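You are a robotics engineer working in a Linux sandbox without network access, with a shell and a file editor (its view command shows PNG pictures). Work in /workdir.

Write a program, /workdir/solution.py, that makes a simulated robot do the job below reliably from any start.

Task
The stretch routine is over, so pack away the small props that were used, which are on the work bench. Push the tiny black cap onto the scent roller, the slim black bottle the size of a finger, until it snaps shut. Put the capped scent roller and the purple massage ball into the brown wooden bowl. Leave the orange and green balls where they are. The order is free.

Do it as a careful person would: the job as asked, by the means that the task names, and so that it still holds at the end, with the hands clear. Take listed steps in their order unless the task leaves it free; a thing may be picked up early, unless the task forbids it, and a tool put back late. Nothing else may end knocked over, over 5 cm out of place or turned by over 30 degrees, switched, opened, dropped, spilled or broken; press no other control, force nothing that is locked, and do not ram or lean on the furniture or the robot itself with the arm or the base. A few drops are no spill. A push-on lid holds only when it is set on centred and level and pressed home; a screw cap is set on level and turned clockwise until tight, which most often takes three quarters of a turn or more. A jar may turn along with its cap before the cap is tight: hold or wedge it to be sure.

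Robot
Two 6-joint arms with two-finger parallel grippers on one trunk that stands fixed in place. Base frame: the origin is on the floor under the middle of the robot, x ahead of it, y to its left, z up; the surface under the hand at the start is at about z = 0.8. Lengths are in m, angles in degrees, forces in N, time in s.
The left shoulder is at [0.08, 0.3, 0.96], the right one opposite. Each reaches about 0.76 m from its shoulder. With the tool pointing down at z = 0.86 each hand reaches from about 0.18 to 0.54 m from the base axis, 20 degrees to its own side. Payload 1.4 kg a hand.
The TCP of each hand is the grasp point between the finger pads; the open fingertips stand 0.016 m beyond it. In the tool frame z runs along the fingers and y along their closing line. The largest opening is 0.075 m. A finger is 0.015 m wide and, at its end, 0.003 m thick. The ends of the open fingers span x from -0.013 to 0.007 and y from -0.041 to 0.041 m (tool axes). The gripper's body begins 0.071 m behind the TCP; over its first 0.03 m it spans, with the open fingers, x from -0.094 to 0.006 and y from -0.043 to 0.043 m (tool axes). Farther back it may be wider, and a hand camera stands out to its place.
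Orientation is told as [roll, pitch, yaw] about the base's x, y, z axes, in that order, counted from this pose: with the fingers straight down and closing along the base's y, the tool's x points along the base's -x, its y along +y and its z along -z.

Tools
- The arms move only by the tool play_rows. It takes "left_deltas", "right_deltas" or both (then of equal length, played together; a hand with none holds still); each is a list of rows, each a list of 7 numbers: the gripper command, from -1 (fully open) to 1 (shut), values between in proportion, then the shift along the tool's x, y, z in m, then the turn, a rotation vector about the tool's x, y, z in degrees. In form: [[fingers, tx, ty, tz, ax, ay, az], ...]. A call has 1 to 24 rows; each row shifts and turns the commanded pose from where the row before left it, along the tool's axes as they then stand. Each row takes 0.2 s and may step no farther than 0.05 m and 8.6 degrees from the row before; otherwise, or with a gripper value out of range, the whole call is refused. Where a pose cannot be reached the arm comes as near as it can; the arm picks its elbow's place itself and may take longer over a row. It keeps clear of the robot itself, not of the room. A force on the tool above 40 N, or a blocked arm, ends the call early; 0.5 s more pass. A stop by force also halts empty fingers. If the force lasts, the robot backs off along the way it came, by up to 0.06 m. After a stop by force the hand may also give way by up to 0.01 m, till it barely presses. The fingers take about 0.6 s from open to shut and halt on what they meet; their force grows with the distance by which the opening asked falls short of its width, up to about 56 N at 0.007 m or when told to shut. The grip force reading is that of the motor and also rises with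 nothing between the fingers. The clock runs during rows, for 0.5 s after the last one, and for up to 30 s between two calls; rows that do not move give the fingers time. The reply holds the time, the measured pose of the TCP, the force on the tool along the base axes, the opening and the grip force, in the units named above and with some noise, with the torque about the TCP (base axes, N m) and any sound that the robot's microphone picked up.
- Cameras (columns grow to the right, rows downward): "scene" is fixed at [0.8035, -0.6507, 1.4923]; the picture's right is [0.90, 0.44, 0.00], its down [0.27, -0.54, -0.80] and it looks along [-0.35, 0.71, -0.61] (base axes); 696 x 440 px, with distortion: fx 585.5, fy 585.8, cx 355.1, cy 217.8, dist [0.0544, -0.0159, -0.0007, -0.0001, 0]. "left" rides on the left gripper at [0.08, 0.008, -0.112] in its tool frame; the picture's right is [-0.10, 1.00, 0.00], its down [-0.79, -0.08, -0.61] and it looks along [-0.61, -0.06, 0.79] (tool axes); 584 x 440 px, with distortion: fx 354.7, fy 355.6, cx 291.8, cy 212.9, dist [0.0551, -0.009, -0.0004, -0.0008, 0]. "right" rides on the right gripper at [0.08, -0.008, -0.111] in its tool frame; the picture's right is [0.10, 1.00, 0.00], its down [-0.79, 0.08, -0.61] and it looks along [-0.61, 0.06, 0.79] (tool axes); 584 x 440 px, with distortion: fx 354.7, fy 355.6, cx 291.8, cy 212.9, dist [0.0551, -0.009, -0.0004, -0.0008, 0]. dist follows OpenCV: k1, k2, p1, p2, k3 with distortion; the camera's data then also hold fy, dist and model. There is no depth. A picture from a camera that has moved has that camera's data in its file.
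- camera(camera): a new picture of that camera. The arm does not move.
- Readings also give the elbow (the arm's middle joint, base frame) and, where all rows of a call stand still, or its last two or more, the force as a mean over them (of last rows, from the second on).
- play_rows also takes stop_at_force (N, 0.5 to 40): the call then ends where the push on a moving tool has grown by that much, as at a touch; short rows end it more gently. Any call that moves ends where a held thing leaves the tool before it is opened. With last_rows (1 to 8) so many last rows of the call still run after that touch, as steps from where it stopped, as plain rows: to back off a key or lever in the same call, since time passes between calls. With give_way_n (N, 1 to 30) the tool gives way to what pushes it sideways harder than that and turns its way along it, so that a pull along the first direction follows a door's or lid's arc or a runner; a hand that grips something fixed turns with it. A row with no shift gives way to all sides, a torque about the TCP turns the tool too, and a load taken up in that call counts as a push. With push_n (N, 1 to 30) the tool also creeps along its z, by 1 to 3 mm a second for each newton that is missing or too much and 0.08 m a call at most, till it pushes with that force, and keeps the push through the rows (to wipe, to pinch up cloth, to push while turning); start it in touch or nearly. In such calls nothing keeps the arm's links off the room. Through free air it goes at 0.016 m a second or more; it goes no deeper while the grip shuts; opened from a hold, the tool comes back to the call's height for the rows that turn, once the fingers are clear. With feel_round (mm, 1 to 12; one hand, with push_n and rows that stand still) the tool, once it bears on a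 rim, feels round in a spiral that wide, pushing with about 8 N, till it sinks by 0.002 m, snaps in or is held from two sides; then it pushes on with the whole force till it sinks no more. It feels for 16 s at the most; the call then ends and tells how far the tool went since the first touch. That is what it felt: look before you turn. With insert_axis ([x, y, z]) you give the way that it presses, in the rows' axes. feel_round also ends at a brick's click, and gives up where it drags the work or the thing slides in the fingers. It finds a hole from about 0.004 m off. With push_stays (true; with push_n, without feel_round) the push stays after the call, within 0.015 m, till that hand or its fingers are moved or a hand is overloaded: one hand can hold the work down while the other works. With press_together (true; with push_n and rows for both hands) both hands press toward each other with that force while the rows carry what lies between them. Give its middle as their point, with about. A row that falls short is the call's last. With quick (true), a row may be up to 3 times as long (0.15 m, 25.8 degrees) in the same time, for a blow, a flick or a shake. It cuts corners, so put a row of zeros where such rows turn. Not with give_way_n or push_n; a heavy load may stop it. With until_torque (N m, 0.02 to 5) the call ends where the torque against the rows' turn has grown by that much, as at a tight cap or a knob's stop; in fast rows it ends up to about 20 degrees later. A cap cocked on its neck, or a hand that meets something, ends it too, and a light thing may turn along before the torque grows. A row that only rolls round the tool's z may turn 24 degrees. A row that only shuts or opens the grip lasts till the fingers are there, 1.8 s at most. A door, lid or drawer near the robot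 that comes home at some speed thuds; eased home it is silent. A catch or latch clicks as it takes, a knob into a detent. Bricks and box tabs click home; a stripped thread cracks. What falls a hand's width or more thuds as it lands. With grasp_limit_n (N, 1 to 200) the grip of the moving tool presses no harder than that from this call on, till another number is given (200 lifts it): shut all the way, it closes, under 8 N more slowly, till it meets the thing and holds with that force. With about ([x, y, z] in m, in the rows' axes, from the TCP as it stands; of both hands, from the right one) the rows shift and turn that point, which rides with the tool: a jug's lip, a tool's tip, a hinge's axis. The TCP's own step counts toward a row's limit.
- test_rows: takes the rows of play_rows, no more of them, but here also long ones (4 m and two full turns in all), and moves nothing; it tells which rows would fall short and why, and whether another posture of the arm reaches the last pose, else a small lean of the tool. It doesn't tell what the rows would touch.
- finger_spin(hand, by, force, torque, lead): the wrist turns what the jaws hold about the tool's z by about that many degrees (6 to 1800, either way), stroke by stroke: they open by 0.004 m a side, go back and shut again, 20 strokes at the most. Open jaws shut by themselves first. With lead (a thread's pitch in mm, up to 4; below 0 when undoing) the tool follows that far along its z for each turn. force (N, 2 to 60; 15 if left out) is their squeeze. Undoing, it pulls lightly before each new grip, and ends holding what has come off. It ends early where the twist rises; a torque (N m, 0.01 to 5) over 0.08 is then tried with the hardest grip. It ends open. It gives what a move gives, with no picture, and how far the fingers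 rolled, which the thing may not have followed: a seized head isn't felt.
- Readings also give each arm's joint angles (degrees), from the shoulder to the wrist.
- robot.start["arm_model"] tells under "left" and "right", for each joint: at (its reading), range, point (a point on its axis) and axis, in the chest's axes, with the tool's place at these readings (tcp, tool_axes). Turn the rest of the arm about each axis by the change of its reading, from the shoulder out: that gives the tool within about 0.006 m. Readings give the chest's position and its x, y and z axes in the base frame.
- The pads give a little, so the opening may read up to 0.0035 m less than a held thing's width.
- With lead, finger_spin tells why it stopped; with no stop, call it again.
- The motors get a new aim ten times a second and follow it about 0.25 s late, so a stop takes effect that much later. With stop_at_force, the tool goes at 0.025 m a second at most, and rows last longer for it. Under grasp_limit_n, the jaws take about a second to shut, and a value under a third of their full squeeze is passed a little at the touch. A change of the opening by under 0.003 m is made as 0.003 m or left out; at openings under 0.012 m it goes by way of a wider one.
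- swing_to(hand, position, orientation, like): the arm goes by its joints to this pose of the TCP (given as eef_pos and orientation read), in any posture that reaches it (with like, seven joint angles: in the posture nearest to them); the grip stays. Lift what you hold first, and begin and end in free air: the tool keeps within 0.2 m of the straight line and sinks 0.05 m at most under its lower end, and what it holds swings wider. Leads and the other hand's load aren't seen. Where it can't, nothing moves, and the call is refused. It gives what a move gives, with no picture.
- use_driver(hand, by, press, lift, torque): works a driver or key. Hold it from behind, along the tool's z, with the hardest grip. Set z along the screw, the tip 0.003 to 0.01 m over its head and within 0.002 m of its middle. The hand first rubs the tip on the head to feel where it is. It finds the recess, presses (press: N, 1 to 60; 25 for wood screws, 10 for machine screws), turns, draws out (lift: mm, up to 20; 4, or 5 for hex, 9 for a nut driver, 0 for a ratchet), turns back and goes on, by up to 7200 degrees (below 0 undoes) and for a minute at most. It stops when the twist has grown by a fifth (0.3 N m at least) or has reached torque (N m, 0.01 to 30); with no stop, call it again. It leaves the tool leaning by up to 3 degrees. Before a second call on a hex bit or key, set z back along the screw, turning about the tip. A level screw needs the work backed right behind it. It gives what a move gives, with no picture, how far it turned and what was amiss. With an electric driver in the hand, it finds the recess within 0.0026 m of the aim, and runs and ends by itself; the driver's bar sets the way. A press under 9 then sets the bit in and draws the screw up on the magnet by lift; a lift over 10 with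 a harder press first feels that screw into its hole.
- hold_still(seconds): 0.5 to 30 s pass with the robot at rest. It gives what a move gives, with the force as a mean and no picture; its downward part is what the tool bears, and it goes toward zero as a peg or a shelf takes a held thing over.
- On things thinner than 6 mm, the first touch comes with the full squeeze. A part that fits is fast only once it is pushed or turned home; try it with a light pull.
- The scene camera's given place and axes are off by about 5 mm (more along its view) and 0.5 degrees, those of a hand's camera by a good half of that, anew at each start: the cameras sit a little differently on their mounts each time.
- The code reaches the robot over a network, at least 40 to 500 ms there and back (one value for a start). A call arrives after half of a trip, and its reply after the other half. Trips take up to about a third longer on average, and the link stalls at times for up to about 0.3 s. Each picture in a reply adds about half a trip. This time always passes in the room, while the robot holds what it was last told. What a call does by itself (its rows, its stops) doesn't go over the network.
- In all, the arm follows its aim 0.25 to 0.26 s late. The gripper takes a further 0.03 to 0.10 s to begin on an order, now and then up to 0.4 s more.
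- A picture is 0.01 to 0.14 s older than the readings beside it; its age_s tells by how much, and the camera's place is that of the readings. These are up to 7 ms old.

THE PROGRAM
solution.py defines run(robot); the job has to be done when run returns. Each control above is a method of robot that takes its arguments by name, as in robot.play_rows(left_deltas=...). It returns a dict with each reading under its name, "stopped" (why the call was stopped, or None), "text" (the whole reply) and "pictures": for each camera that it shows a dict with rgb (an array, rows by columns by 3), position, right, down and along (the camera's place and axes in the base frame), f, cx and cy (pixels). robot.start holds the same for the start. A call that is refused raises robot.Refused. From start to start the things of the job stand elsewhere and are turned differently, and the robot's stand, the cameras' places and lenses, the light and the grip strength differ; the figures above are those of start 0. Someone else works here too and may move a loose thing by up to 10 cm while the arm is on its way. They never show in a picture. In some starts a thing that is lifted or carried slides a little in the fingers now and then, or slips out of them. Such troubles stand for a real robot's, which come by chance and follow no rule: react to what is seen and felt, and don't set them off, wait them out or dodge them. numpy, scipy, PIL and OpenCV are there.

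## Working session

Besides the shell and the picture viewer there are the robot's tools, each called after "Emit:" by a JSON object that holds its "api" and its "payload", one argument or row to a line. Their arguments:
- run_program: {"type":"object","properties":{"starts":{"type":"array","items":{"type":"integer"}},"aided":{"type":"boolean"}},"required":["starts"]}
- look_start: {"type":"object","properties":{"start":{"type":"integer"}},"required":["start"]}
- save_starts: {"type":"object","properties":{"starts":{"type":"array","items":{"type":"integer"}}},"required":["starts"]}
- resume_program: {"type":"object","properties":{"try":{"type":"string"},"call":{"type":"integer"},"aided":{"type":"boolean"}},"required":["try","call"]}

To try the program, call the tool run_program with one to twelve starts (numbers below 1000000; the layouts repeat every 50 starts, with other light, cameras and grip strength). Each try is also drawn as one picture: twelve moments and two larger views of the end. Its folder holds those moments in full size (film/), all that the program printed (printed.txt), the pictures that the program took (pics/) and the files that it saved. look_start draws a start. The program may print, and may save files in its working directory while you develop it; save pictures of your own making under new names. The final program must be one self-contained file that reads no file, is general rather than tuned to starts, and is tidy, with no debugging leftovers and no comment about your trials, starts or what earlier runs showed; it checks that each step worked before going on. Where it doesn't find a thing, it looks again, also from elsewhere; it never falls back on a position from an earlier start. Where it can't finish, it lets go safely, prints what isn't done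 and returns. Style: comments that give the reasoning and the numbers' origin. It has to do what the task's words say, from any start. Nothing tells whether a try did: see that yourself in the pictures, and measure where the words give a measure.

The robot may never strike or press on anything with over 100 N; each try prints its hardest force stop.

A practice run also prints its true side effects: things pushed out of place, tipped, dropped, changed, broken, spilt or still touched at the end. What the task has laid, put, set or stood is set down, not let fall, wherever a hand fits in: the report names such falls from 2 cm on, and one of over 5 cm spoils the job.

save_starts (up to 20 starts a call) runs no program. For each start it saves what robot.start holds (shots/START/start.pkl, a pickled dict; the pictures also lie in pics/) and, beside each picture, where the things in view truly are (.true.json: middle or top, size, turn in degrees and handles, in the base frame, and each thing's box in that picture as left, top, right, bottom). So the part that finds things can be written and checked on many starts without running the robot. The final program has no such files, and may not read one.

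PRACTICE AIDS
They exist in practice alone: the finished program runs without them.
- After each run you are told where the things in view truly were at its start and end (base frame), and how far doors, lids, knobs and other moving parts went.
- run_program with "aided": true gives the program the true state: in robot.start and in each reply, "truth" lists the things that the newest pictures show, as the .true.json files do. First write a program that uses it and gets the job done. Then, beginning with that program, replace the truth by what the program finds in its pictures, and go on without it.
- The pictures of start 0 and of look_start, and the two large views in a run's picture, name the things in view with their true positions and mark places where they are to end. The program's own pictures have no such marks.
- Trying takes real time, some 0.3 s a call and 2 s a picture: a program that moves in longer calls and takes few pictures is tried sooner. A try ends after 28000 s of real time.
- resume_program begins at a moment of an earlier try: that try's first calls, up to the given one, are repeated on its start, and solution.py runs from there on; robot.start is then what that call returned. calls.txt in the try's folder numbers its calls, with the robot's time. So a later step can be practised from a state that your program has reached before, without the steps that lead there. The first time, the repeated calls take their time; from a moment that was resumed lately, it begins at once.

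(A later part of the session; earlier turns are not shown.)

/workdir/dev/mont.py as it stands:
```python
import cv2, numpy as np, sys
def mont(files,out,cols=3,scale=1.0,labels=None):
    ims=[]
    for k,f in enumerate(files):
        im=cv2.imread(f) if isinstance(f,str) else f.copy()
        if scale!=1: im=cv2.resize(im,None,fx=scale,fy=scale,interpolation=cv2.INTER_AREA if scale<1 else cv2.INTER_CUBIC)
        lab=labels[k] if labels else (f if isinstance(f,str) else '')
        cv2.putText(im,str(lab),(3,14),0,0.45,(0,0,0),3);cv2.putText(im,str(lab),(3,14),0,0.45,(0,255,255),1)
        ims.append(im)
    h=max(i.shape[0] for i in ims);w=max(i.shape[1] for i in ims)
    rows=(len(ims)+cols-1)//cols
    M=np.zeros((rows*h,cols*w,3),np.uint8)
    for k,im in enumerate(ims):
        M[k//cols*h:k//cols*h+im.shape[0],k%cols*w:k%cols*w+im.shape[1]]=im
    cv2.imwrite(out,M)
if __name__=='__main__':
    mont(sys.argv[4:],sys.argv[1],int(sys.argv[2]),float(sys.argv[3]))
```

```bash
cd /workdir && cat src/55_plan.py dev/wrap.py dev/v.sh dev/build.sh dev/lib.py
```

```text
# ---------------------------------------------------------------- room for the hand

class Relief:
    """A height map of all that stands on the bench."""

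    CELL = 0.002
    MARGINS = np.array([0.0, 0.004, 0.01, 0.02])
    CELLS = grid(np.arange(*SEARCH_X, CELL), np.arange(*SEARCH_Y, CELL), 0.0)
    CLUTTER_HEIGHT = 0.066      # the timer with its keys, the tallest thing near the props

    def __init__(self, things, shots):
        # Clutter is where some shot shows a foreign colour and none shows the bare bench.
        self.bare, foreign = np.zeros((2,) + self.CELLS.shape[:2], bool)
        for shot in shots:
            pixels = shot.project(self.CELLS)
            self.bare |= sample(shot.bench, pixels) > 0
            foreign |= sample(shot.foreign, pixels) > 0
        clutter = cv2.morphologyEx((foreign & ~self.bare).astype(np.uint8), cv2.MORPH_OPEN,
                                   np.ones((5, 5), np.uint8))
        heights = (clutter * self.CLUTTER_HEIGHT).astype(np.float32)
        for thing in things:
            heights = np.maximum(heights, self._heights_of(thing), dtype=np.float32)
        self.layers = np.stack([cv2.dilate(heights, cv2.getStructuringElement(
            cv2.MORPH_ELLIPSE, (1 + 2 * round(margin / self.CELL),) * 2))
            for margin in self.MARGINS], axis=-1)

    def _heights_of(self, thing):
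        offsets = (self.CELLS - thing.centre) * [1, 1, 0]
        half = thing.kind.length / 2 + NECK.length * (thing.kind is ROLLER)
        if not thing.stands:
            along = offsets @ thing.axis
            across = np.linalg.norm(offsets - along[..., None] * thing.axis, axis=-1)
            return ((np.abs(along) < half) & (across < ROD_RADIUS)) * (
                thing.centre[2] - BENCH_Z + ROD_RADIUS)
        radius = np.linalg.norm(offsets, axis=-1)
        if thing.kind is BOWL:
            return np.interp(radius, *BOWL_INSIDE) * (radius < BOWL.radius)
        if thing.kind is BALL:
            half = np.sqrt(np.maximum(BALL.radius ** 2 - radius ** 2, 0.0))
        return (radius < thing.kind.radius) * (thing.centre[2] - BENCH_Z + half)

    def intrusion(self, positions, axes, points):
        """For each pose and margin, how far the tool's points lie under the widened relief."""
        world = positions[:, None] + points @ axes.transpose(0, 2, 1)
        index = np.round((world - self.CELLS[0, 0])[..., :2] / self.CELL).astype(int)
        index = np.clip(index, 0, np.array(self.bare.shape) - 1)
        return (self.layers[index[..., 0], index[..., 1]] - (world[..., 2:] - BENCH_Z)).max(axis=1)

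    def crowding(self, positions, axes, points):
        """What it costs to bring the points so near to things; endless where they might touch."""
        depths = self.intrusion(positions, axes, points)
        near = np.clip(depths[:, 2:] + 0.6 * self.MARGINS[2:], 0.0, 0.02) @ [150.0, 50.0]
        return np.where(depths[:, 1] < -0.001, near, np.inf)


def cheapest(costs, extra):
    """The index where costs plus extra(indices) is least, and that sum.

    The extra is dear to work out, so it is only asked for while it could still matter.
    """
    best, least = None, np.inf
    order = np.argsort(costs)
    for batch in np.array_split(order, 1 + len(order) // 200):
        if not costs[batch[0]] < least:
            break
        totals = costs[batch] + extra(batch)
        if totals.min() < least:
            best, least = batch[totals.argmin()], totals.min()
    return best, least


def spins(count):
    """Turns about z that divide the circle."""
    return Rotation.from_rotvec(np.outer(circle(count), UP)).as_matrix()


Plan = namedtuple("Plan", "position axes cost")
Grasp = namedtuple("Grasp", "position axes cost width")


def cost_of(plan):
    return plan.cost if plan else np.inf


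def open_gap(width):
    """The opening with which to come down on a thing: a centimetre of room on either side."""
    return min(width + 0.02, FULL_GAP)


def release_gap(width):
    return min(width + 0.01, FULL_GAP)


def grasps(thing):
    """All ways to take a thing with a level closing line, without regard to reach or room."""
    width = 2 * thing.kind.radius
    if thing.kind is BALL:
        headings, point, pad = circle(24), thing.centre, [-0.005, 0.0, 0.0]
    elif thing.stands:
        # Near its top, which keeps the camera off the bench and the cap's rim free.
        height = thing.kind.length - (0.007 if thing.kind is CAP else 0.009)
        headings, point, pad = circle(24), at_height(thing.centre, height), [-0.001, 0.0, 0.009]
    else:
        headings = np.arctan2(thing.axis[1], thing.axis[0]) + circle(2)
        point, pad = thing.centre, [0.0, 0.0, 0.0125]
    tips = hand_points(width)
    for heading, pitch in itertools.product(headings, np.radians(np.arange(-50, 61, 5))):
        axes = attitude(heading, pitch)
        position = point - axes @ pad
        position[2] = max(position[2], BENCH_Z + 0.0015 - (tips @ axes[2]).min())
        yield Grasp(position, axes, 0.0, width)


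def plan_grasp(arm, relief, thing, onward):
    """The best grasp, or None; `onward` tells what a thing so held costs at the next step."""
    options = list(grasps(thing))
    positions, axes, costs, widths = (np.array(column) for column in zip(*options))
    points = hand_points(widths[0], open_gap(widths[0]))
    costs = costs + arm.strain(positions, axes) + relief.crowding(positions, axes, points)
    best = None
    for k in np.argsort(costs):
        if not costs[k] < (best.cost if best else np.inf):
            break
        total = costs[k] + onward(thing.seen_from(positions[k], axes[k]))
        if total < (best.cost if best else np.inf):
            best = options[k]._replace(cost=total)
    return best


def upright(held, axes):
    """The tool's axes, turned the least that makes the held rod stand."""
    axis = axes @ held.axis
    about = np.cross(axis, UP) + 1e-9 * axes[:, 1]
    return turn(unit(about) * np.arccos(np.clip(axis[2], -1, 1))) @ axes


def plan_stand(arm, relief, held, feet):
    """The best pose that holds a rod upright with its foot at one of `feet`."""
    axes = np.tile(spins(24) @ upright(held, TOOL_DOWN), (len(feet), 1, 1))
    positions = np.repeat(feet, 24, axis=0) - axes @ held.foot
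    points = hand_points(open_gap(2 * ROD_RADIUS))
    k, cost = cheapest(arm.strain(positions, axes),
                       lambda batch: relief.crowding(positions[batch], axes[batch], points))
    return None if k is None else Plan(positions[k], axes[k], cost)


def plan_lay(arm, relief, held, spots):
    """The best pose that lays the held thing down over one of `spots`, with the least fall."""
    leans = [attitude(arm.heading(spots[0]) + np.radians(aside), np.radians(pitch))
             for aside in (0, -25, 25, -55, 55, -90, 90, 180)
             for pitch in range(10 * bool(aside), 61, 10)]
    attitudes = (np.array(leans)[:, None] @ spins(18)).reshape(-1, 3, 3)
    axes = np.tile(attitudes, (len(spots), 1, 1))
    positions = np.repeat(spots, len(attitudes), axis=0) - axes @ held.centre
    positions[:, 2] += relief.intrusion(positions, axes, held.surface())[:, 0]
    # Where the hand does not fit in, the thing is let go a little higher.
    positions = np.vstack([positions + UP * lift for lift in (0.0, 0.008, 0.016, 0.028)])
    axes = np.tile(axes, (4, 1, 1))
    heights = (positions + axes @ held.centre)[:, 2]
    falls = heights - heights.min()
    costs = arm.strain(positions, axes) + np.where(falls < 0.04, (falls / 0.007) ** 2, np.inf)
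    points = hand_points(release_gap(2 * held.kind.radius))
    k, cost = cheapest(costs, lambda batch: relief.crowding(positions[batch], axes[batch], points))
    trace('   lay fall', None if k is None else falls[k], cost)  # DEV
    return None if k is None else Plan(positions[k], axes[k], cost)


def spots_in(bowl):
    return bowl.centre + np.vstack([np.zeros(3)]
                                   + [r * level(circle(8)) for r in (0.018, 0.035, 0.05)])


import pickle as _pk, traceback as _tb
np.set_printoptions(precision=2,suppress=True,linewidth=200)
_LOG=[];_F=[None];_ST={}
def trace(*a):
    if _F[0]: print('[%d %.0fs]'%(len(_LOG)-1,_ST.get('clock',0)),*a,file=_F[0]);_F[0].flush()
def true(n):
    l=[t for t in _ST.get('truth') or [] if t['name']==n]
    return l[0] if l else None
def tr(n):
    t=true(n); return (n[-6:],t['centre'],t.get('tilt'),t.get('foot_top_z')) if t else ''
trace2=lambda *a:None
def _tc(kind):
    if kind is BALL:
        l=[t for t in _ST.get('truth') or [] if t['name']=='massage ball' and t['centre'][0]<0.83];t=l[0] if l else None
    else: t=true({CAP:'roller cap',ROLLER:'scent roller',CAPPED:'scent roller',BOWL:'ball bowl'}[kind])
    return t
def trace_seen(seen):
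    trace('  seen',*['%s%s%s e%s;'%(k.name.split()[0],'' if t.stands else ' LYING',(t.centre[:2]*1e3).round(),((t.centre-_tc(k)['centre'])[:2]*1e3).round() if _tc(k) else '') for k,t in seen.items()])
def trace_held(arm):
    t=_tc(arm.held.kind);c=arm.held.carried_to(*arm.pose)
    if t: trace('  HELD true-est',((t['centre']-c.centre)*1e3).round(1),'tilt',t.get('tilt'),round(np.degrees(np.arccos(min(1,abs(c.axis[2]))))),'z',t.get('foot_top_z'),'gap',arm.gap,'tied',arm.survey.is_tied(arm.shot))
class _Proxy:
    def __init__(s,r):
        s.r=r;s.start=r.start;s.Refused=r.Refused;_LOG.append(dict(name='start',k={},r=r.start));_ST.update(truth=r.start.get('truth'))
    def __getattr__(s,n):
        def f(**k):
            r=getattr(s.r,n)(**k);_LOG.append(dict(name=n,k=k,r=r))
            _ST['truth']=r.get('truth');_ST['clock']=r.get('clock',_ST.get('clock',0))
            odd=[l for l in r['text'].split('\n') if not l.startswith(('clock','left_','right_','chest','taken','left joints allow','right joints allow'))]
            if odd or r['stopped']: trace('  REPLY',r['stopped'],odd)
            return r
        return f
_run=run
def run(robot):
    _LOG.clear();_ST.clear();_F[0]=open('log.txt','w')
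    try: _run(_Proxy(robot))
    except Exception:
        trace(_tb.format_exc()); raise
    finally: _pk.dump(_LOG,open('log.pkl','wb'))
#!/bin/bash
# v.sh run [grep -v pattern]
grep -vE "${2:-track|moved|seen}" /workdir/runs/$1/log.txt | sed -E 's/ +/ /g; s/np.float64//g; s/array//g; s/([0-9]\.[0-9]{4})[0-9]+/\1/g' | cut -c1-${3:-170}
#!/bin/bash
# build.sh [final | extra.py]
cd /workdir
if [ "$1" = final ]; then cat src/*.py | grep -v '# DEV$' > solution.py; else cat src/*.py $1 dev/wrap.py > solution.py; fi
python3 -c "compile(open('solution.py').read(),'s','exec')"
python3 dev/names.py
import glob,pickle,json,sys,time
for _f in sorted(glob.glob('/workdir/src/*.py')): exec(compile(open(_f).read(),_f,'exec'))
trace=trace2=trace_seen=trace_held=lambda *a:None
tr=lambda n:""
np.set_printoptions(precision=2,suppress=True,linewidth=160)
from mont import mont
def load(run): return pickle.load(open(glob.glob(f'/workdir/runs/{run}/log.pkl')[0],'rb'))
def start(i): return pickle.load(open(f'/workdir/shots/{i}/start.pkl','rb'))
def truth(i):
    d={}
    for t in json.load(open(f'/workdir/shots/{i}/pics/000_scene.true.json'))['things']: d.setdefault(t['name'],np.array(t['centre']))
    return d
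class Replay:
    """feeds a logged run's replies back, whatever is asked"""
    class Refused(Exception): pass
    class End(BaseException): pass
    def __init__(s,run,upto=10**9): s.L=load(run);s.start=s.L[0]['r'];s.k=0;s.upto=upto
    def __getattr__(s,n):
        def f(**k):
            s.k+=1
            if s.k>=len(s.L) or s.k>s.upto or s.L[s.k]['name']!=n: raise Replay.End()
            return s.L[s.k]['r']
        return f
def job_at(run,upto):
    """a Job that has seen the run's pictures up to this call"""
    r=Replay(run);j=Job(r)
    for c in r.L[1:upto+1]:
        for a in j.arms:
            if a.side+'_deltas' in c['k']: a.reply=c['r']
            if c['k'].get('camera')==a.side: a._take_in(c['r']['pictures'][a.side]);j.notice(a.shot)
    return j
def show_relief(r,out='/tmp/m.png',extra=()):
    im=cv2.applyColorMap(np.clip(r.layers[...,0]/.07*255,0,255).astype(np.uint8),cv2.COLORMAP_JET);im[r.bare&(r.layers[...,0]==0)]=200
    mont([im[::-1,::-1].copy()]+list(extra),out,3,1)
```

```bash
cd /workdir && cat src/20_shot.py src/40_rods.py src/50_round.py
```

```text
# ---------------------------------------------------------------- pictures

def blur(image, sigma):
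    return cv2.GaussianBlur(image, (0, 0), sigma)


def sample(image, pixels, outside=0.0):
    """The image's values at an array of (column, row) positions."""
    where = np.asarray(pixels, np.float32)
    values = cv2.remap(image, where.reshape(-1, where.shape[-2], 2), None, cv2.INTER_LINEAR,
                       borderValue=outside)
    return values.reshape(where.shape[:-1] + image.shape[2:])


def hues(colour):
    """Redness and yellowness of colours, as log ratios that brightness does not change.

    Grain and shadow deepen red-over-green by 0.4 of green-over-blue; redness leaves that out.
    """
    red, green, blue = np.moveaxis(np.log(colour), -1, 0)
    return red - green - 0.4 * (green - blue), green - blue


class Shot:
    """A picture with its camera. `origin` and `axes` hold the best known pose.

    Colours are told relative to the bare bench, which takes out the camera's cast.
    """

    def __init__(self, picture, earlier=None):
        self.rgb = np.asarray(picture["rgb"])
        self.origin = np.array(picture["position"], float)
        self.axes = Rotation.from_matrix(
            np.array([picture["right"], picture["down"], picture["along"]]).T).as_matrix()
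        self.focal = picture["f"]
        self.matrix = np.array([[self.focal, 0.0, picture["cx"]],
                                [0.0, picture.get("fy", self.focal), picture["cy"]],
                                [0.0, 0.0, 1.0]])
        self.distortion = np.array(picture.get("dist", np.zeros(5)), float)
        self.value = blur(self.rgb.astype(np.float32), 0.6).max(axis=2)
        self.own_hand = np.zeros(self.value.shape, np.uint8)

        colour = blur(self.rgb.astype(np.float32) + 4, 1.2)
        self.wood_colour = self._wood_colour(colour, earlier)
        self.wood_value = self.wood_colour.max()
        self.red, self.yellow = hues(colour / self.wood_colour)
        bench = (self.red > -0.15) & (self.red < 0.055) & (np.abs(self.yellow - 0.04) < 0.21)
        lit = (bench & (colour[..., 1] > 0.55 * self.wood_colour[1])).astype(np.uint8)
        square = np.ones((5, 5), np.uint8)
        self.wood = cv2.erode(cv2.morphologyEx(lit, cv2.MORPH_CLOSE, square), square)
        self.bench = (bench & (self.value > 0.3 * self.wood_value)).astype(np.uint8)
        # Not the bench, not the grey robot, and neither the ball's purple nor the bowl's brown.
        grey = (self.red > -0.2) & (self.red < 0.04) & (self.yellow < 0.0)
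        self.purple = (self.red > 0.25) & (self.yellow < -0.62) & (self.red < -0.9 * self.yellow)
        self.brown = (self.yellow > -0.1) & (self.yellow < 0.5) & (np.abs(self.red) < 0.21)
        self.foreign = (~(bench | grey | self.purple | self.brown)).astype(np.uint8)

    @staticmethod
    def _wood_colour(colour, earlier):
        """The commonest light, warm colour, unless that is the bowl's."""
        red, yellow = hues(colour)
        warm = (np.abs(red) < 0.3) & (yellow > 0.12) & (yellow < 0.7) & (colour[..., 1] > 70)
        if warm.sum() < 500:
            return earlier.wood_colour if earlier else np.median(colour, axis=(0, 1))
        wood = np.median(colour[warm & (red < np.percentile(red[warm], 30) + 0.05)], axis=0)
        if earlier and hues(wood / earlier.wood_colour)[0] > 0.035:
            return earlier.wood_colour
        return wood

    def project(self, points):
        """Pixels of points; far off the picture for those behind or beside the camera."""
        local = (points - self.origin) @ self.axes
        depth = np.maximum(local[..., 2], 1e-3)
        x, y = local[..., 0] / depth, local[..., 1] / depth
        r2 = np.minimum(x * x + y * y, 2.0)     # the lens model only holds inside the picture
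        k1, k2, p1, p2, k3 = self.distortion
        gain = 1 + r2 * (k1 + r2 * (k2 + r2 * k3))
        tilt = np.where(r2 < 2.0, 2 * (p1 * y + p2 * x), 0.0)
        bent = np.stack([x * (gain + tilt) + p2 * r2, y * (gain + tilt) + p1 * r2], axis=-1)
        return np.clip(bent * self.matrix.diagonal()[:2] + self.matrix[:2, 2], -5000, 5000)

    def rays(self, pixels):
        flat = cv2.undistortPoints(np.asarray(pixels, float).reshape(-1, 1, 2),
                                   self.matrix, self.distortion)[:, 0]
        return unit(np.c_[flat, np.ones(len(flat))]) @ self.axes.T

    def on_level(self, pixels, height):
        """Where the pixels' rays meet the level that lies `height` over the bench."""
        rays = self.rays(pixels)
        reach = (BENCH_Z + height - self.origin[2]) / np.minimum(rays[:, 2], -1e-3)
        return self.origin + rays * reach[:, None]

    def hide(self, points):
        """Mark the hull of these points as covered by the robot."""
        hull = cv2.convexHull(np.round(self.project(points)).astype(np.int32))
        cv2.fillConvexPoly(self.own_hand, hull, 1)
        cv2.polylines(self.own_hand, [hull], True, 1, thickness=4)
        for mask in (self.wood, self.bench, self.foreign):
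            mask[self.own_hand > 0] = 0

    def shows(self, points):
        """Which points lie in the picture and off the camera's own hand."""
        return sample(self.own_hand, self.project(np.atleast_2d(points)), outside=1) == 0

    def edges(self, points, outward, reach, image=None, least_step=None):
        """Seek a dark-to-light edge within `reach` pixels of each point of an outline.

        Gives the outward directions in the picture, the edges' distances along them, and
        which points have such an edge at all.
        """
        if image is None:
            # Black against lit or shaded wood rises by well over a twentieth of the wood's
            # brightness a pixel; the grain, and black against the grey fingers, do not.
            image, least_step = np.minimum(self.value, self.wood_value), 0.07 * self.wood_value
        pixels = self.project(points)
        normals = unit(self.project(points + 1e-4 * outward) - pixels + 1e-12)
        steps = np.arange(-reach - 1, reach + 1.01, 0.5)
        lines = pixels[:, None] + normals[:, None] * steps[:, None]
        profile = sample(image, lines, outside=np.nan)
        rise = np.nan_to_num(profile[:, 2:] - profile[:, :-2])
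        best = rise[:, 1:-1].argmax(axis=1) + 1
        before, peak, after = (rise[np.arange(len(rise)), best + k] for k in (-1, 0, 1))
        between = 0.5 * (before - after) / np.minimum(before - 2 * peak + after, -1e-6)
        found = (peak > least_step) & (peak >= np.maximum(before, after))
        return normals, steps[best + 1] + 0.5 * np.clip(between, -1, 1), found

    def sensitivity(self, points, normals):
        """Pixels that outline points move along their normals per metre in x, y and z."""
        pixels = self.project(points)
        return np.stack([((self.project(points + 1e-4 * e) - pixels) * normals).sum(axis=1) / 1e-4
                         for e in np.eye(3)], axis=1)


def robust_step(design, misses, scale, pull, spread):
    """One reweighted least-squares step; `pull` leads back to a prior of that `spread`."""
    weighted = design.T / (1 + (misses / scale) ** 2)
    prior = np.asarray(spread, float) ** -2.0
    return np.linalg.solve(weighted @ design + np.diag(prior), weighted @ misses + prior * pull)


# ---------------------------------------------------------------- the gripper's shape

# A finger is a triangular blade. Its sections, measured on pictures taken by the other
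# hand: (z, far x, near x, thickness) in tool axes.
FINGER_SECTIONS = np.array([[0.016, -0.005, 0.006, 0.0025],
                            [-0.010, -0.028, 0.006, 0.0074],
                            [-0.031, -0.047, 0.006, 0.017],
                            [-0.047, -0.070, 0.006, 0.024],
                            [-0.055, -0.094, 0.006, 0.027],
                            [-0.072, -0.094, 0.006, 0.028]])


def section_corners(section, gap, side):
    z, far, near, thickness = section
    return np.array([[x, side * (gap / 2 + t), z] for x in (far, near) for t in (0.0, thickness)])


def draw_own_hand(shot, position, axes, gap):
    """Mark where the gripper at this pose covers the picture of its own camera."""
    pieces = [np.vstack([section_corners(a, gap, side), section_corners(b, gap, side)])
              for a, b in itertools.pairwise(FINGER_SECTIONS) for side in (-1, 1)]
    pieces.append(np.array(list(itertools.product((-0.094, 0.006), (-0.048, 0.048),
                                                  (-0.062, -0.10)))))
    for piece in pieces:
        shot.hide(position + piece @ axes.T)


def finger_section(z):
    return [np.interp(-z, -FINGER_SECTIONS[:, 0], column) for column in FINGER_SECTIONS.T[1:]]


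def hand_points(*gaps):
    """Points on the hand, in tool axes, with the fingers at each of these openings."""
    points = []
    for z in (0.016, 0.008, 0.0, -0.01, -0.02, -0.031, -0.043, -0.055):
        far, near, thickness = finger_section(z)
        xs = np.linspace(far, near, 2 + int((near - far) / 0.016))
        ys = [side * (gap / 2 + t) for side in (-1, 1) for gap in gaps for t in (0.0, thickness)]
        points += itertools.product(xs, ys, [z])
    # The gripper's body, the wrist, the camera's strut and the camera.
    points += itertools.product(np.linspace(-0.094, 0.006, 6), np.linspace(-0.055, 0.055, 7),
                                [-0.066])
    points += itertools.product([-0.094, -0.044, 0.006], [-0.045, 0.0, 0.045], [-0.1, -0.14, -0.18])
    points += itertools.product([0.02, 0.04, 0.06], [-0.012, 0.012], [-0.108])
    points += itertools.product([0.078, 0.102], [-0.024, -0.008, 0.008, 0.024], [-0.113, -0.137])
    return np.array(points)


def finger_offset(shot, position, axes, gap):
    """How far the open fingers appear from their nominal place, in tool axes.

    The camera sits some millimetres off its mount; this is that error, reversed.
    """
    points, outward = [], []
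    for side in (-1, 1):
        for z in np.linspace(0.012, -0.006, 8):
            far, near, thickness = finger_section(z)
            points += [[far, side * gap / 2, z], [near, side * (gap / 2 + thickness), z]]
            outward += [[0, -side, 0], [0, side, 0]]
        points += [[0.0055, side * (gap / 2 + t), 0.0155] for t in (0.0008, 0.0012, 0.0016)]
        outward += [[0.8, 0, 0.6]] * 3
    points, outward = position + np.array(points) @ axes.T, np.array(outward) @ axes.T
    shift = np.zeros(3)
    for reach in (24, 24, 16, 8, 4, 2, 2):
        normals, misses, found = shot.edges(points + shift, outward, reach)
        design = shot.sensitivity(points + shift, normals)
        shift += robust_step(design[found], misses[found], reach / 2, -shift, [0.003] * 3)
    return shift @ axes


# ---------------------------------------------------------------- the cap and the roller

def outline(rod, eye):
    """Points on a rod's silhouette and the outward directions there."""
    view = eye - rod.centre
    across = view - rod.axis * (view @ rod.axis)
    front, side = unit(across), unit(np.cross(rod.axis, across))
    graze = np.arccos(min(1.0, ROD_RADIUS / np.linalg.norm(across)))

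    def radial(angles):
        return np.outer(np.cos(angles), front) + np.outer(np.sin(angles), side)

    points, outward = [], []
    along = np.arange(0.0015, rod.kind.length - 0.001, 0.0015)
    for normal in radial([-graze, graze]):
        points.append(rod.foot + np.outer(along, rod.axis) + ROD_RADIUS * normal)
        outward.append(np.tile(normal, (len(along), 1)))
    for end, face in ((rod.foot, -rod.axis), (rod.top, rod.axis)):
        # An end that faces the eye is outlined by its far rim, the other by its near rim.
        angles = np.linspace(-1.2, 1.2, 11) + (np.pi if (eye - end) @ face > 0 else 0.0)
        normals = radial(angles)
        rim = end + ROD_RADIUS * normals
        out = unit(np.cross(np.cross(rod.axis, normals), rim - eye))
        points.append(rim)
        outward.append(out * np.sign((out * (normals + face)).sum(axis=1))[:, None])
    points, outward = np.vstack(points), np.vstack(outward)
    if rod.kind is ROLLER and (eye - rod.top) @ rod.axis > 0:
        # The bright neck hides the middle of the shoulder's far rim.
        keep = (np.abs((points - rod.top) @ side) > NECK.radius + 0.001) | (
            (points - rod.top) @ rod.axis < -0.0005)
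        points, outward = points[keep], outward[keep]
    return points, outward


# The ways in which a rod may be off, each a shift and a turn of one standard deviation.
STANDING = np.diag([0.01, 0.01, 0, 0, 0, 0])[:2]
LYING = np.vstack([STANDING, [0, 0, 0, 0, 0, 0.5]])


def fit_rod(shot, rod, freedom=None, reaches=(6, 3, 2, 2)):
    """The rod moved onto its edges in a shot, and the share of its outline that lies on them.

    Outline behind the camera's own fingers does not count, unless little else is left.
    """
    if freedom is None:
        freedom = STANDING if rod.stands else LYING
    # The last unknown is how many pixels blur takes off a dark shape all round (0.1 to 0.6).
    start, amounts = rod, np.zeros(len(freedom) + 1)
    for reach in (*reaches, 0):
        points, outward = outline(rod, shot.origin)
        normals, misses, found = shot.edges(points, outward, reach or 2)
        misses += 0.3 + 0.1 * amounts[-1]
        shown = shot.shows(points)
        found &= shown
        if reach:
            shift = shot.sensitivity(points, normals)
            design = np.c_[np.c_[shift, np.cross(points - rod.centre, shift)] @ freedom.T,
                           np.full(len(points), -0.1)]
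            amounts += robust_step(design[found], misses[found], reach ** 2 / 6, -amounts,
                                   np.ones(len(amounts)))
            move = amounts[:-1] @ freedom
            rod = Thing(rod.kind, start.centre + move[:3], turn(move[3:]) @ start.axis)
    # The rims are rounded by about 0.5 mm, which shows from close by.
    slack = 0.6 + 0.0003 * shot.focal / np.linalg.norm(rod.centre - shot.origin)
    return rod, (found & (np.abs(misses) < slack)).sum() / max(shown.sum(), 0.4 * len(points))


def dark_blobs(shot):
    """The pixels of each dark spot that is about as large as a rod."""
    # A rod in full light has half the bench's brightness; a shadow or the bowl may be as dark.
    for darkness in (0.55, 0.4, 0.25):
        dark = (shot.value < darkness * shot.wood_value) & (shot.own_hand == 0)
        count, labels, stats, middles = cv2.connectedComponentsWithStats(dark.astype(np.uint8))
        for k in range(1, count):
            place = shot.on_level(middles[k], 0.015)[0]
            pixel = np.linalg.norm(place - shot.origin) / shot.focal
            # From half of a rod's end to twice the capped roller's side.
            if in_search_area(place) and 0.7e-4 < stats[k, cv2.CC_STAT_AREA] * pixel ** 2 < 18e-4:
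                yield np.argwhere(labels == k)[:, ::-1]


def wood_around(shot, rod):
    """The share of a rod's surroundings that has the colour of the bench or the bowl."""
    points, outward = outline(rod, shot.origin)
    points = points + outward * (0.001 + 2 * np.linalg.norm(rod.centre - shot.origin) / shot.focal)
    red, yellow, value = (sample(image, shot.project(points))
                          for image in (shot.red, shot.yellow, shot.value))
    wooden = (yellow > -0.2) & (np.abs(red) < 0.21) & (value > 0.28 * shot.wood_value)
    shown = shot.shows(points)
    return (wooden & shown).sum() / max(shown.sum(), 0.8 * len(points))


def find_rods(shot, kinds):
    """The best match in a shot for a rod of each of these kinds, where there is one."""
    matches = []
    for pixels, kind in itertools.product(dark_blobs(shot), kinds):
        flat = shot.on_level(pixels, ROD_RADIUS)
        longest = np.linalg.eigh(np.cov(flat.T))[1][:, -1]
        guesses = [Thing(kind, shot.on_level(pixels.mean(axis=0), kind.length / 2)[0])]
        # The cap is too stubby for its blob's long axis to tell how it lies.
        guesses += [Thing(kind, flat.mean(axis=0), turn(UP * angle) @ longest)
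                    for angle in ((0.0, 0.8, -0.8, 1.6) if kind is CAP else (0.0,))]
        for guess in guesses:
            if wood_around(shot, guess) > 0.3:
                rod, on_edges = fit_rod(shot, guess)
                # From afar a standing rod fits as well as one that lies along the view, and
                # the cap nearly fits the roller's end: the likelier one gets a head start.
                matches.append((on_edges * wood_around(shot, rod) + 0.06 * rod.stands
                                + 0.03 * (kind is not CAP), rod))
                trace2(kind.name, rod.stands, round(on_edges, 2), round(wood_around(shot, rod), 2), rod.centre)  # DEV
    best, taken = {}, []
    for score, rod in sorted(matches, key=lambda match: -match[0]):
        hull = cv2.convexHull(shot.project(outline(rod, shot.origin)[0]).astype(np.float32))
        if score > 0.75 and not any(cv2.intersectConvexConvex(hull, other)[0]
                                    > 0.3 * cv2.contourArea(hull) for other in taken):
            taken.append(hull)
            best.setdefault(rod.kind, rod)
            rod.score = score  # DEV
    return best


# ---------------------------------------------------------------- the ball and the bowl

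def find_ball(shot, floor=0.0):
    """The purple ball where it rests `floor` over the bench, or None."""
    best, best_share = None, 0.3    # a third of its outline is enough to place it
    purple = cv2.morphologyEx(shot.purple.astype(np.uint8), cv2.MORPH_OPEN, np.ones((3, 3)))
    for contour in cv2.findContours(purple, cv2.RETR_EXTERNAL, cv2.CHAIN_APPROX_NONE)[0]:
        pixels = contour[::1 + len(contour) // 150, 0]
        rough = shot.on_level(pixels.mean(axis=0), floor + BALL.radius)[0]
        if len(contour) < 20 or not in_search_area(rough):
            continue
        steps = np.arange(-0.05, 0.0501, 0.001)
        centres = grid(rough[0] + steps, rough[1] + steps, floor + BALL.radius).reshape(-1, 3)
        rays, to_centres = shot.rays(pixels), centres - shot.origin
        beside = np.sqrt(np.maximum((to_centres ** 2).sum(axis=1)[:, None]
                                    - (to_centres @ rays.T) ** 2, 0.0)) - BALL.radius
        # Where something hides the ball its outline runs inside the disc, but never outside.
        k = np.abs(np.clip(beside, -0.003, 0.01)).sum(axis=1).argmin()
        grazing = pixels[np.abs(beside[k]) < 0.003] - shot.project(centres[k])
        share = len(np.unique(np.arctan2(*grazing.T) // (np.pi / 12))) / 24
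        if share > best_share and beside[k].max() < 0.008:
            best, best_share = Thing(BALL, centres[k]), share
    return best


def find_bowl(shot):
    """The bowl, placed by its rim, or None."""
    # The bowl is 0.1 to 0.17 redder than the bench, the cork blocks about half of that.
    brown = np.clip((shot.red - 0.07) / 0.04, -1, 1)
    brown *= shot.brown & (shot.own_hand == 0)
    cell = 0.004
    cells = grid(np.arange(*SEARCH_X, cell), np.arange(*SEARCH_Y, cell), BOWL.length)
    radius = np.hypot(*np.mgrid[-29:30, -29:30]) * cell - BOWL.radius
    kernel = np.select([radius < -0.025, radius < 0.0, radius < 0.022], [0.4, 1.0, -1.0])
    scores = cv2.filter2D(sample(brown, shot.project(cells)), -1, kernel / np.abs(kernel).sum(),
                          borderType=cv2.BORDER_CONSTANT)
    centre = cells.reshape(-1, 3)[scores.argmax()]
    outward = level(circle(72))
    for slack in (0.02, 0.012, 0.006, 0.006):
        rim = centre + BOWL.radius * outward
        reach = 2 + int(slack * shot.focal / np.linalg.norm(centre - shot.origin))
        normals, misses, found = shot.edges(rim, outward, reach, -brown, 0.15)
        # Where the outer wall, which overhangs by 25 degrees, faces the camera, the rim is
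        # brown on brown.
        found &= shot.shows(rim) & (((shot.origin - rim) * (outward - 0.7 * UP)).sum(axis=1) < 0)
        design = shot.sensitivity(rim, normals)[found, :2]
        centre = centre + np.r_[robust_step(design, misses[found], reach / 2, 0.0, [0.01] * 2), 0]
    # The pink timer is as red as the bowl, but it is less yellow than the bench.
    inside = shot.project(cells[flat_distance(cells, centre) < BOWL.radius - 0.005])
    yellow = sample(shot.yellow, inside)[sample(brown, inside) > 0]
    trace2('bowl', scores.max(), found.sum(), len(yellow) and np.percentile(yellow, 70), centre)  # DEV
    if scores.max() < 0.15 or found.sum() < 18 or not (yellow > 0.05).sum() > 0.3 * len(yellow):
        return None
    return Thing.standing(BOWL, centre)
```

```bash
cd /workdir && cat src/30_survey.py; dev/v.sh 011_start9 | tail -40
```

```text
# ---------------------------------------------------------------- where a hand truly is

class TopView:
    """A shot's wood grain, drawn from above on a grid that all shots share."""

    CELL = 0.001
    HALF_PATCH = 14
    STRIDE = 16
    NODES = np.stack(np.meshgrid(np.arange(10, 68), np.arange(-42, 43), indexing="ij"),
                     axis=-1).reshape(-1, 2) * STRIDE

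    @classmethod
    def place(cls, cells):
        cells = np.asarray(cells, float)
        return np.concatenate([cells * cls.CELL, np.full(cells.shape[:-1] + (1,), BENCH_Z)], -1)

    @classmethod
    def coverage(cls, shot):
        """The grid nodes that a shot shows as wood, at no more than 3.5 mm to a pixel."""
        points = cls.place(cls.NODES)
        height = max(shot.origin[2] - BENCH_Z, 1e-3)
        footprint = ((points - shot.origin) ** 2).sum(axis=1) / (height * shot.focal)
        return (sample(shot.wood, shot.project(points)) > 0) & (footprint < 0.0035)

    def __init__(self, shot, nodes, margin):
        self.corner = nodes.min(axis=0) - margin
        rows, columns = nodes.max(axis=0) + margin + 1 - self.corner
        pixels = shot.project(self.place(np.indices((rows, columns)).transpose(1, 2, 0)
                                         + self.corner))
        grey = np.log(blur(shot.rgb.astype(np.float32).mean(axis=2) + 4, 0.7))
        self.mask = sample(shot.wood, pixels).astype(np.float32)
        grain = sample(grey, pixels) * self.mask
        # The band from 1 to 3.5 mm keeps the grain and drops the arms' soft shadows.
        fine, coarse = (blur(grain, s) / (blur(self.mask, s) + 1e-6) for s in (1.0, 3.5))
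        self.grain = (fine - coarse) * self.mask

    def around(self, image, node, half):
        i, j = node - self.corner
        return image[i - half:i + half + 1, j - half:j + half + 1]


def match_patch(patch, window):
    """A patch's shift from the middle of a window, with its weight matrix, or None."""
    scores = cv2.matchTemplate(window, patch, cv2.TM_CCOEFF_NORMED)
    best = np.array(np.unravel_index(scores.argmax(), scores.shape))
    if scores.max() < 0.7 or best.min() == 0 or best.max() == len(scores) - 1:
        return None
    shift = best - (len(scores) - 1) / 2
    slopes = np.stack([g.ravel() for g in np.gradient(patch)]).astype(float)
    structure = slopes @ slopes.T + 1e-6 * np.eye(2)
    for _ in range(4):
        row, column = shift + (len(window) - 1) / 2
        other = cv2.getRectSubPix(window, patch.shape, (column, row))
        rest = (patch - other * np.linalg.norm(patch) / (np.linalg.norm(other) + 1e-9)).ravel()
        shift = shift + np.clip(0.8 * np.linalg.solve(structure, slopes @ rest), -1, 1)
    # Straight grain tells nothing along itself; the structure tensor weighs that in. About
    # 25 neighbouring cells share their noise, and no match is trusted below 0.05 cells.
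    covariance = np.linalg.inv(structure) * 25 * rest.var() + 0.05 ** 2 * np.eye(2)
    return shift, np.linalg.cholesky(np.linalg.inv(covariance)).T / TopView.CELL


def match_grain(first, second, reach):
    """Rays of two shots (camera axes) to the same spots of grain, with weights, or None."""
    nodes = TopView.NODES[TopView.coverage(first) & TopView.coverage(second)]
    if len(nodes) < 12:
        return None
    half = TopView.HALF_PATCH
    a, b = (TopView(shot, nodes, half + reach) for shot in (first, second))
    nodes = [n for n in nodes if all(v.around(v.mask, n, half + 1).all() for v in (a, b))]
    nodes = nodes[::1 + len(nodes) // 160]
    matches = []
    for node in nodes:
        match = match_patch(a.around(a.grain, node, half), b.around(b.grain, node, half + reach))
        if match:
            matches.append(((TopView.place(node) - first.origin) @ first.axes,
                            (TopView.place(node + match[0]) - second.origin) @ second.axes,
                            match[1]))
    if len(matches) < max(8, 0.4 * len(nodes)):
        return None
    return [np.array(column) for column in zip(*matches)]


def bench_hits(shot, rays):
    rays = rays @ shot.axes.T
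    return shot.origin + rays * ((BENCH_Z - shot.origin[2]) / rays[:, 2:])


def hit_jacobian(shot, hits):
    """How the hits move on the bench as the camera shifts and turns."""
    rays = hits - shot.origin
    slide = np.zeros((len(rays), 2, 3))
    slide[:, 0, 0] = slide[:, 1, 1] = 1.0
    slide[:, :, 2] = -rays[:, :2] / rays[:, 2:]
    return np.concatenate([slide, np.cross(rays[:, None], slide)], axis=2)


class Survey:
    """Fits the poses of one hand's shots, and with them the errors of its arm.

    The errors are six joint offsets, a tilt of the arm's foot about x and y, and a shift of
    the tool at the home pose. Mean (the sag under gravity) and spread come from calibrating
    such arms against the bench; they leave about 1.2 mm and 0.2 degrees of play a shot.
    """

    ERROR_MEAN = np.r_[np.radians([0, 1.1, 0, 0, 0, 0, 0, -1.25]), np.zeros(3)]
    ERROR_SPREAD = np.r_[np.radians([0.4, 0.5, 0.8, 3.5, 1.5, 3.0, 0.3, 0.4]), [0.002] * 3]
    PLAY = np.repeat([0.0012, np.radians(0.2)], 3)

    def __init__(self, chain, picture):
        self.chain = chain
        self.errors = self.ERROR_MEAN.copy()
        self.shots, self.joints, self.links = [], [], {}
        shot = Shot(picture)
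        self.read_mount = (shot.origin - chain.home_position) @ chain.home_axes
        self.mount = self.read_mount
        self.mount_axes = chain.home_axes.T @ shot.axes
        self.mount_offsets = []

    def _frame(self, errors):
        tilt = turn([errors[6], errors[7], 0.0])
        home = self.chain.forward(self.chain.home + errors[:6])[0]
        return tilt, self.chain.home_position + errors[8:] - tilt @ home

    def tool_pose(self, q, errors=None):
        """The tool's true pose at these joint readings."""
        errors = self.errors if errors is None else errors
        tilt, shift = self._frame(errors)
        position, axes, _ = self.chain.forward(q + errors[:6])
        return tilt @ position + shift, tilt @ axes

    def joints_for(self, position, axes):
        """The joint readings that truly give a pose, and whether it can be reached."""
        tilt, shift = self._frame(self.errors)
        q, reached = self.chain.inverse((position - shift) @ tilt, tilt.T @ axes)
        return q - self.errors[:6], reached

    def tool_in(self, shot):
        """The tool's pose as this shot has it."""
        axes = shot.axes @ self.mount_axes.T
        return shot.origin - axes @ self.mount, axes

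    def _camera_pose(self, q, errors):
        position, axes = self.tool_pose(q, errors)
        return position + axes @ self.mount, axes @ self.mount_axes

    def is_tied(self, shot):
        """Whether the shot's pose rests on the grain and not on the readings alone."""
        return any(self.shots[k] is shot for pair in self.links for k in pair)

    def add(self, picture, gap):
        shot = Shot(picture, self.shots[-1] if self.shots else None)
        axes = shot.axes @ self.mount_axes.T
        position = shot.origin - axes @ self.read_mount
        if gap > 0.9 * FULL_GAP and len(self.mount_offsets) < 5:
            self.mount_offsets.append(finger_offset(shot, position, axes, gap))
            self.mount = self.read_mount - np.median(self.mount_offsets, axis=0)
        q = self.chain.inverse(position, axes)[0]
        shot.origin, shot.axes = self._camera_pose(q, self.errors)
        draw_own_hand(shot, *self.tool_in(shot), gap)
        self.shots.append(shot)
        self.joints.append(q)
        # While the arm's errors are unknown the grain may lie 2 cm off; later a few mm.
        settled = len(self.links) >= 8
        if settled:
            self._link(8)
        if not (settled and self.is_tied(shot)):
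            self._link(20)
            self._link(6)
        return shot

    def _link(self, reach):
        """Match the newest shot with the one before it and the two that overlap it most."""
        new = len(self.shots) - 1
        seen = TopView.coverage(self.shots[new])
        overlap = [(seen & TopView.coverage(shot)).sum() for shot in self.shots[:new]]
        for old in {*np.argsort(overlap)[-2:], *range(new)[-1:]}:
            self.links.pop((old, new), None)
            matches = match_grain(self.shots[old], self.shots[new], reach)
            if matches:
                self.links[old, new] = matches
        self._adjust()

    def _adjust(self):
        """Bundle adjustment of all camera poses and the arm's errors."""
        count = len(self.errors)
        size = count + 6 * len(self.shots)

        def slots(k):
            return count + 6 * k + np.arange(6)

        def offset(pose, other):
            return np.r_[pose[0] - other[0], rotvec(pose[1] @ other[1].T)]

        by_errors = []
        for q in self.joints:
            pose = self._camera_pose(q, self.errors)
            by_errors.append(np.array([offset(self._camera_pose(q, self.errors + 1e-4 * e), pose)
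                                       for e in np.eye(count)]).T / 1e-4)
        for outlier in (30, 10, 5, 2, 2, 2):    # in standard deviations of a match
            normal, gradient = np.zeros((size, size)), np.zeros(size)

            def include(index, design, misses):
                normal[np.ix_(index, index)] += design.T @ design
                gradient[index] += design.T @ misses

            include(np.arange(count), np.diag(1 / self.ERROR_SPREAD),
                    (self.errors - self.ERROR_MEAN) / self.ERROR_SPREAD)
            for k, (shot, q) in enumerate(zip(self.shots, self.joints)):
                misses = offset((shot.origin, shot.axes), self._camera_pose(q, self.errors))
                include(np.r_[:count, slots(k)],
                        np.c_[-by_errors[k], np.eye(6)] / self.PLAY[:, None], misses / self.PLAY)
            for (i, j), (rays_a, rays_b, weights) in self.links.items():
                a, b = self.shots[i], self.shots[j]
                hits = bench_hits(a, rays_a)
                misses = (weights @ (hits - bench_hits(b, rays_b))[:, :2, None])[..., 0]
                design = weights @ np.concatenate([hit_jacobian(a, hits),
                                                   -hit_jacobian(b, hits)], axis=2)
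                trust = (1 + (misses ** 2).sum(axis=1) / outlier ** 2) ** -0.5
                include(np.r_[slots(i), slots(j)], (design * trust[:, None, None]).reshape(-1, 12),
                        (misses * trust[:, None]).ravel())
            step = -np.linalg.solve(normal, gradient)
            self.errors = self.errors + step[:count]
            for shot, move in zip(self.shots, step[count:].reshape(-1, 6)):
                shot.origin, shot.axes = shot.origin + move[:3], turn(move[3:]) @ shot.axes


[15 30s] closed 0.0126
[16 30s] held [-0.3 0.33 11.95] [-0.64 0. -0.77]
[16 30s] HELD true-est [-0.6 -3.7 0.5] tilt 1 0 z [0.8, 0.821] gap 0.0126 tied True
[17 30s] HELD true-est [-0.8 -3.5 0.6] tilt 1 0 z [0.8, 0.821] gap 0.0126 tied True
[17 30s] locate right scent roller
[20 36s] HELD true-est [-0.2 -3.5 -0.2] tilt 28 28 z [0.916, 0.942] gap 0.0126 tied True
[20 36s] approach right scent roller (([ 670.77, -164.28, 861.48]), (1.2965))
[22 41s] HELD true-est [-2.3 -4.9 -0. ] tilt 1 1 z [0.869, 0.89] gap 0.0126 tied True
[24 44s] HELD true-est [-2.4 -4.2 -0.1] tilt 0 0 z [0.854, 0.875] gap 0.0126 tied True
[24 44s] off [-0.31 1.64 12.63]
[26 46s] HELD true-est [-1.9 -4.4 0.5] tilt 1 0 z [0.85, 0.871] gap 0.0126 tied True
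[26 46s] off [-0.66 1.26 7.99]
[28 48s] HELD true-est [-1.8 -4.6 0.1] tilt 1 0 z [0.851, 0.873] gap 0.0126 tied True
[28 48s] off [-0.59 0.43 9.4 ]
[30 52s] HELD true-est [-2.1 -4.8 0.4] tilt 1 0 z [0.844, 0.865] gap 0.0126 tied True
[30 52s] off [-1.34 -0.47 2.12]
[31 54s] press 4 3.97 [ 0.7 0.71 -2.8 ] [ 0.05 0.22 0.32 -0.69 0.01 0.1 ] ('er cap', [0.677, -0.167, 0.854], 0, [0.843, 0.865]) ('roller', [0.677, -0.167, 0.824], 0, [0.8
[32 55s] press 8 7.67 [-0.52 0.5 -5.4 ] [ 0.01 0.18 0.85 -0.94 -0.1 0.2 ] ('er cap', [0.676, -0.167, 0.854], 0, [0.843, 0.865]) ('roller', [0.677, -0.167, 0.824], 1, [0.8
[33 56s] press 12 10.91 [-7.7 -0.5 -8.6] [ 0.08 0.37 -0.01 2. -0.09 0.2 ] ('er cap', [0.669, -0.169, 0.854], 2, [0.843, 0.865]) ('roller', [0.673, -0.168, 0.825], 9, [0.8
[34 58s] press 16 15.2 [ -8. -0.2 -11.6] [ 0.07 0.71 -0.08 2.01 -0.19 0.3 ] ('er cap', [0.669, -0.168, 0.854], 2, [0.843, 0.865]) ('roller', [0.673, -0.168, 0.825], 9, [0
[35 59s] press 20 18.5 [ -9.99 -1.69 -15.61] [-0.04 0.77 0.42 2.03 -0.29 0.3 ] ('er cap', [0.668, -0.169, 0.854], 2, [0.843, 0.865]) ('roller', [0.672, -0.168, 0.825], 10
[36 60s] press 24 21.88 [-12.13 -1.2 -18.09] [ 0.05 0.88 0.48 2.45 -0.29 0.3 ] ('er cap', [0.667, -0.169, 0.854], 2, [0.843, 0.865]) ('roller', [0.671, -0.168, 0.825], 12
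[37 62s] REPLY stopped in row 3 (right hand): the force on the tool passed its limit at 172 N (the readings are from after the stop); the commanded pose is now the measur
[37 62s] Traceback (most recent call last):
 File "solution.py", line 1536, in run
 try: _run(_Proxy(robot))
 ~~~~^^^^^^^^^^^^^^^
 File "solution.py", line 1494, in run
 job.cap_roller()
 ~~~~~~~~~~~~~~^^
 File "solution.py", line 1402, in cap_roller
 if self.seat_cap(arm) and self.press_cap(arm):
 ~~~~~~~~~~~~~~^^^^^
 File "solution.py", line 1450, in press_cap
 arm.play([rest - force * sink / arm.STIFFNESS] * 3)
 ~~~~~~~~^^^^^^^^^^^^^^^^^^^^^^^^^^^^^^^^^^^^^^^^^^^
 File "solution.py", line 1082, in play
 raise Setback(f"the {self.side} arm stopped: {self.reply['stopped']}")
<run_path>.Setback: the right arm stopped: stopped in row 3 (right hand): the force on the tool passed its limit at 172 N (the readings are from after the stop); the comm
```

```bash
cd /workdir && dev/v.sh 011_start11 "track|moved" 200 | grep -A26 lifted | cut -c1-200; dev/v.sh 011_start11 | grep -E "press|held"; ls runs/011_start11 runs/011_start11/film
```

```text
[38 50s] lifted 0.9677 0.7205 ('er cap', [0.422, -0.17, 0.864], 0, [0.853, 0.875]) ('roller', [0.422, -0.17, 0.835], 0, [0.811, 0.859])
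[38 50s] handover [ 8.98 inf inf 8.8 9.43 9.83 inf 10.47 8.83 inf 8.98 inf inf 10.16 9.63 9.47 9.57 inf inf 10.03] [ 0.49 -0.15 0.8 ]
[41 57s] HELD true-est [ -1.8 -2.1 -10. ] tilt 1 1 z [0.808, 0.856] gap 0.0126 tied True
[41 57s] seen
[43 62s] HELD true-est [-1.4 -2.2 -9.8] tilt 0 0 z [0.8, 0.848] gap 0.0126 tied True
[43 62s] seen purple[470. -25.] e[-5. 6.];
[51 98s] HELD true-est [-0. -4.3 -9.6] tilt 0 0 z [0.8, 0.848] gap 0.0126 tied True
[51 98s] seen
[51 98s] HELD true-est [-0. -4.3 -9.6] tilt 0 0 z [0.8, 0.848] gap 0.0126 tied True
[53 102s] locate left bowl
[56 109s] seen bowl[422. 177.] e[ 0. -3.];
[56 109s] locate left capped scent roller
[58 113s] seen capped LYING[ 513. -135.] e[3. 4.]; purple[474. -32.] e[-1. -1.];
[58 113s] approach left capped scent roller None
[58 113s] Traceback (most recent call last):
 File "solution.py", line 1536, in run
 try: _run(_Proxy(robot))
 ~~~~^^^^^^^^^^^^^^^
 File "solution.py", line 1497, in run
 job.pack(CAPPED)
 ~~~~~~~~^^^^^^^^
 File "solution.py", line 1480, in pack
 raise Setback(f"the {kind.name} is out of reach")
<run_path>.Setback: the capped scent roller is out of reach

[16 24s] held [-2.47 0.08 10.68] [ 0.01 -0. -1. ]
[31 42s] press 4 4.73 [ 0.41 0.5 -1.7 ] [ 0.03 0.12 0.15 -0.36 -0.01 0.1 ] ('er cap', [0.422, -0.17, 0.854], 0, [0.843, 0.864]) ('roller', [0.422, -0.17, 0.824], 0, [0.8,
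[32 44s] press 8 9.05 [ 0.72 0.1 -1.7 ] [-0.04 0.1 0.17 -0.42 -0.02 0.11] ('er cap', [0.422, -0.17, 0.854], 0, [0.843, 0.864]) ('roller', [0.422, -0.17, 0.824], 0, [0.8, 
[33 45s] press 12 12.54 [ 0.82 0.4 -1.91] [ 0.04 0.08 0.24 -0.54 0.08 0.1 ] ('er cap', [0.422, -0.17, 0.854], 0, [0.843, 0.864]) ('roller', [0.422, -0.17, 0.824], 0, [0.8
[34 46s] press 16 14.91 [ 0.82 -0.01 -2.81] [-0.02 0.16 0.33 -0.64 0.07 0.11] ('er cap', [0.422, -0.17, 0.853], 0, [0.842, 0.863]) ('roller', [0.422, -0.17, 0.824], 0, [0
runs/011_start11:
calls.txt
film
film.png
log.pkl
log.txt
pics
printed.txt
solution.py

runs/011_start11/film:
00_0s.png
01_14s.png
02_19s.png
03_34s.png
04_46s.png
05_53s.png
06_68s.png
07_74s.png
08_85s.png
09_95s.png
10_102s.png
11_113s.png
```

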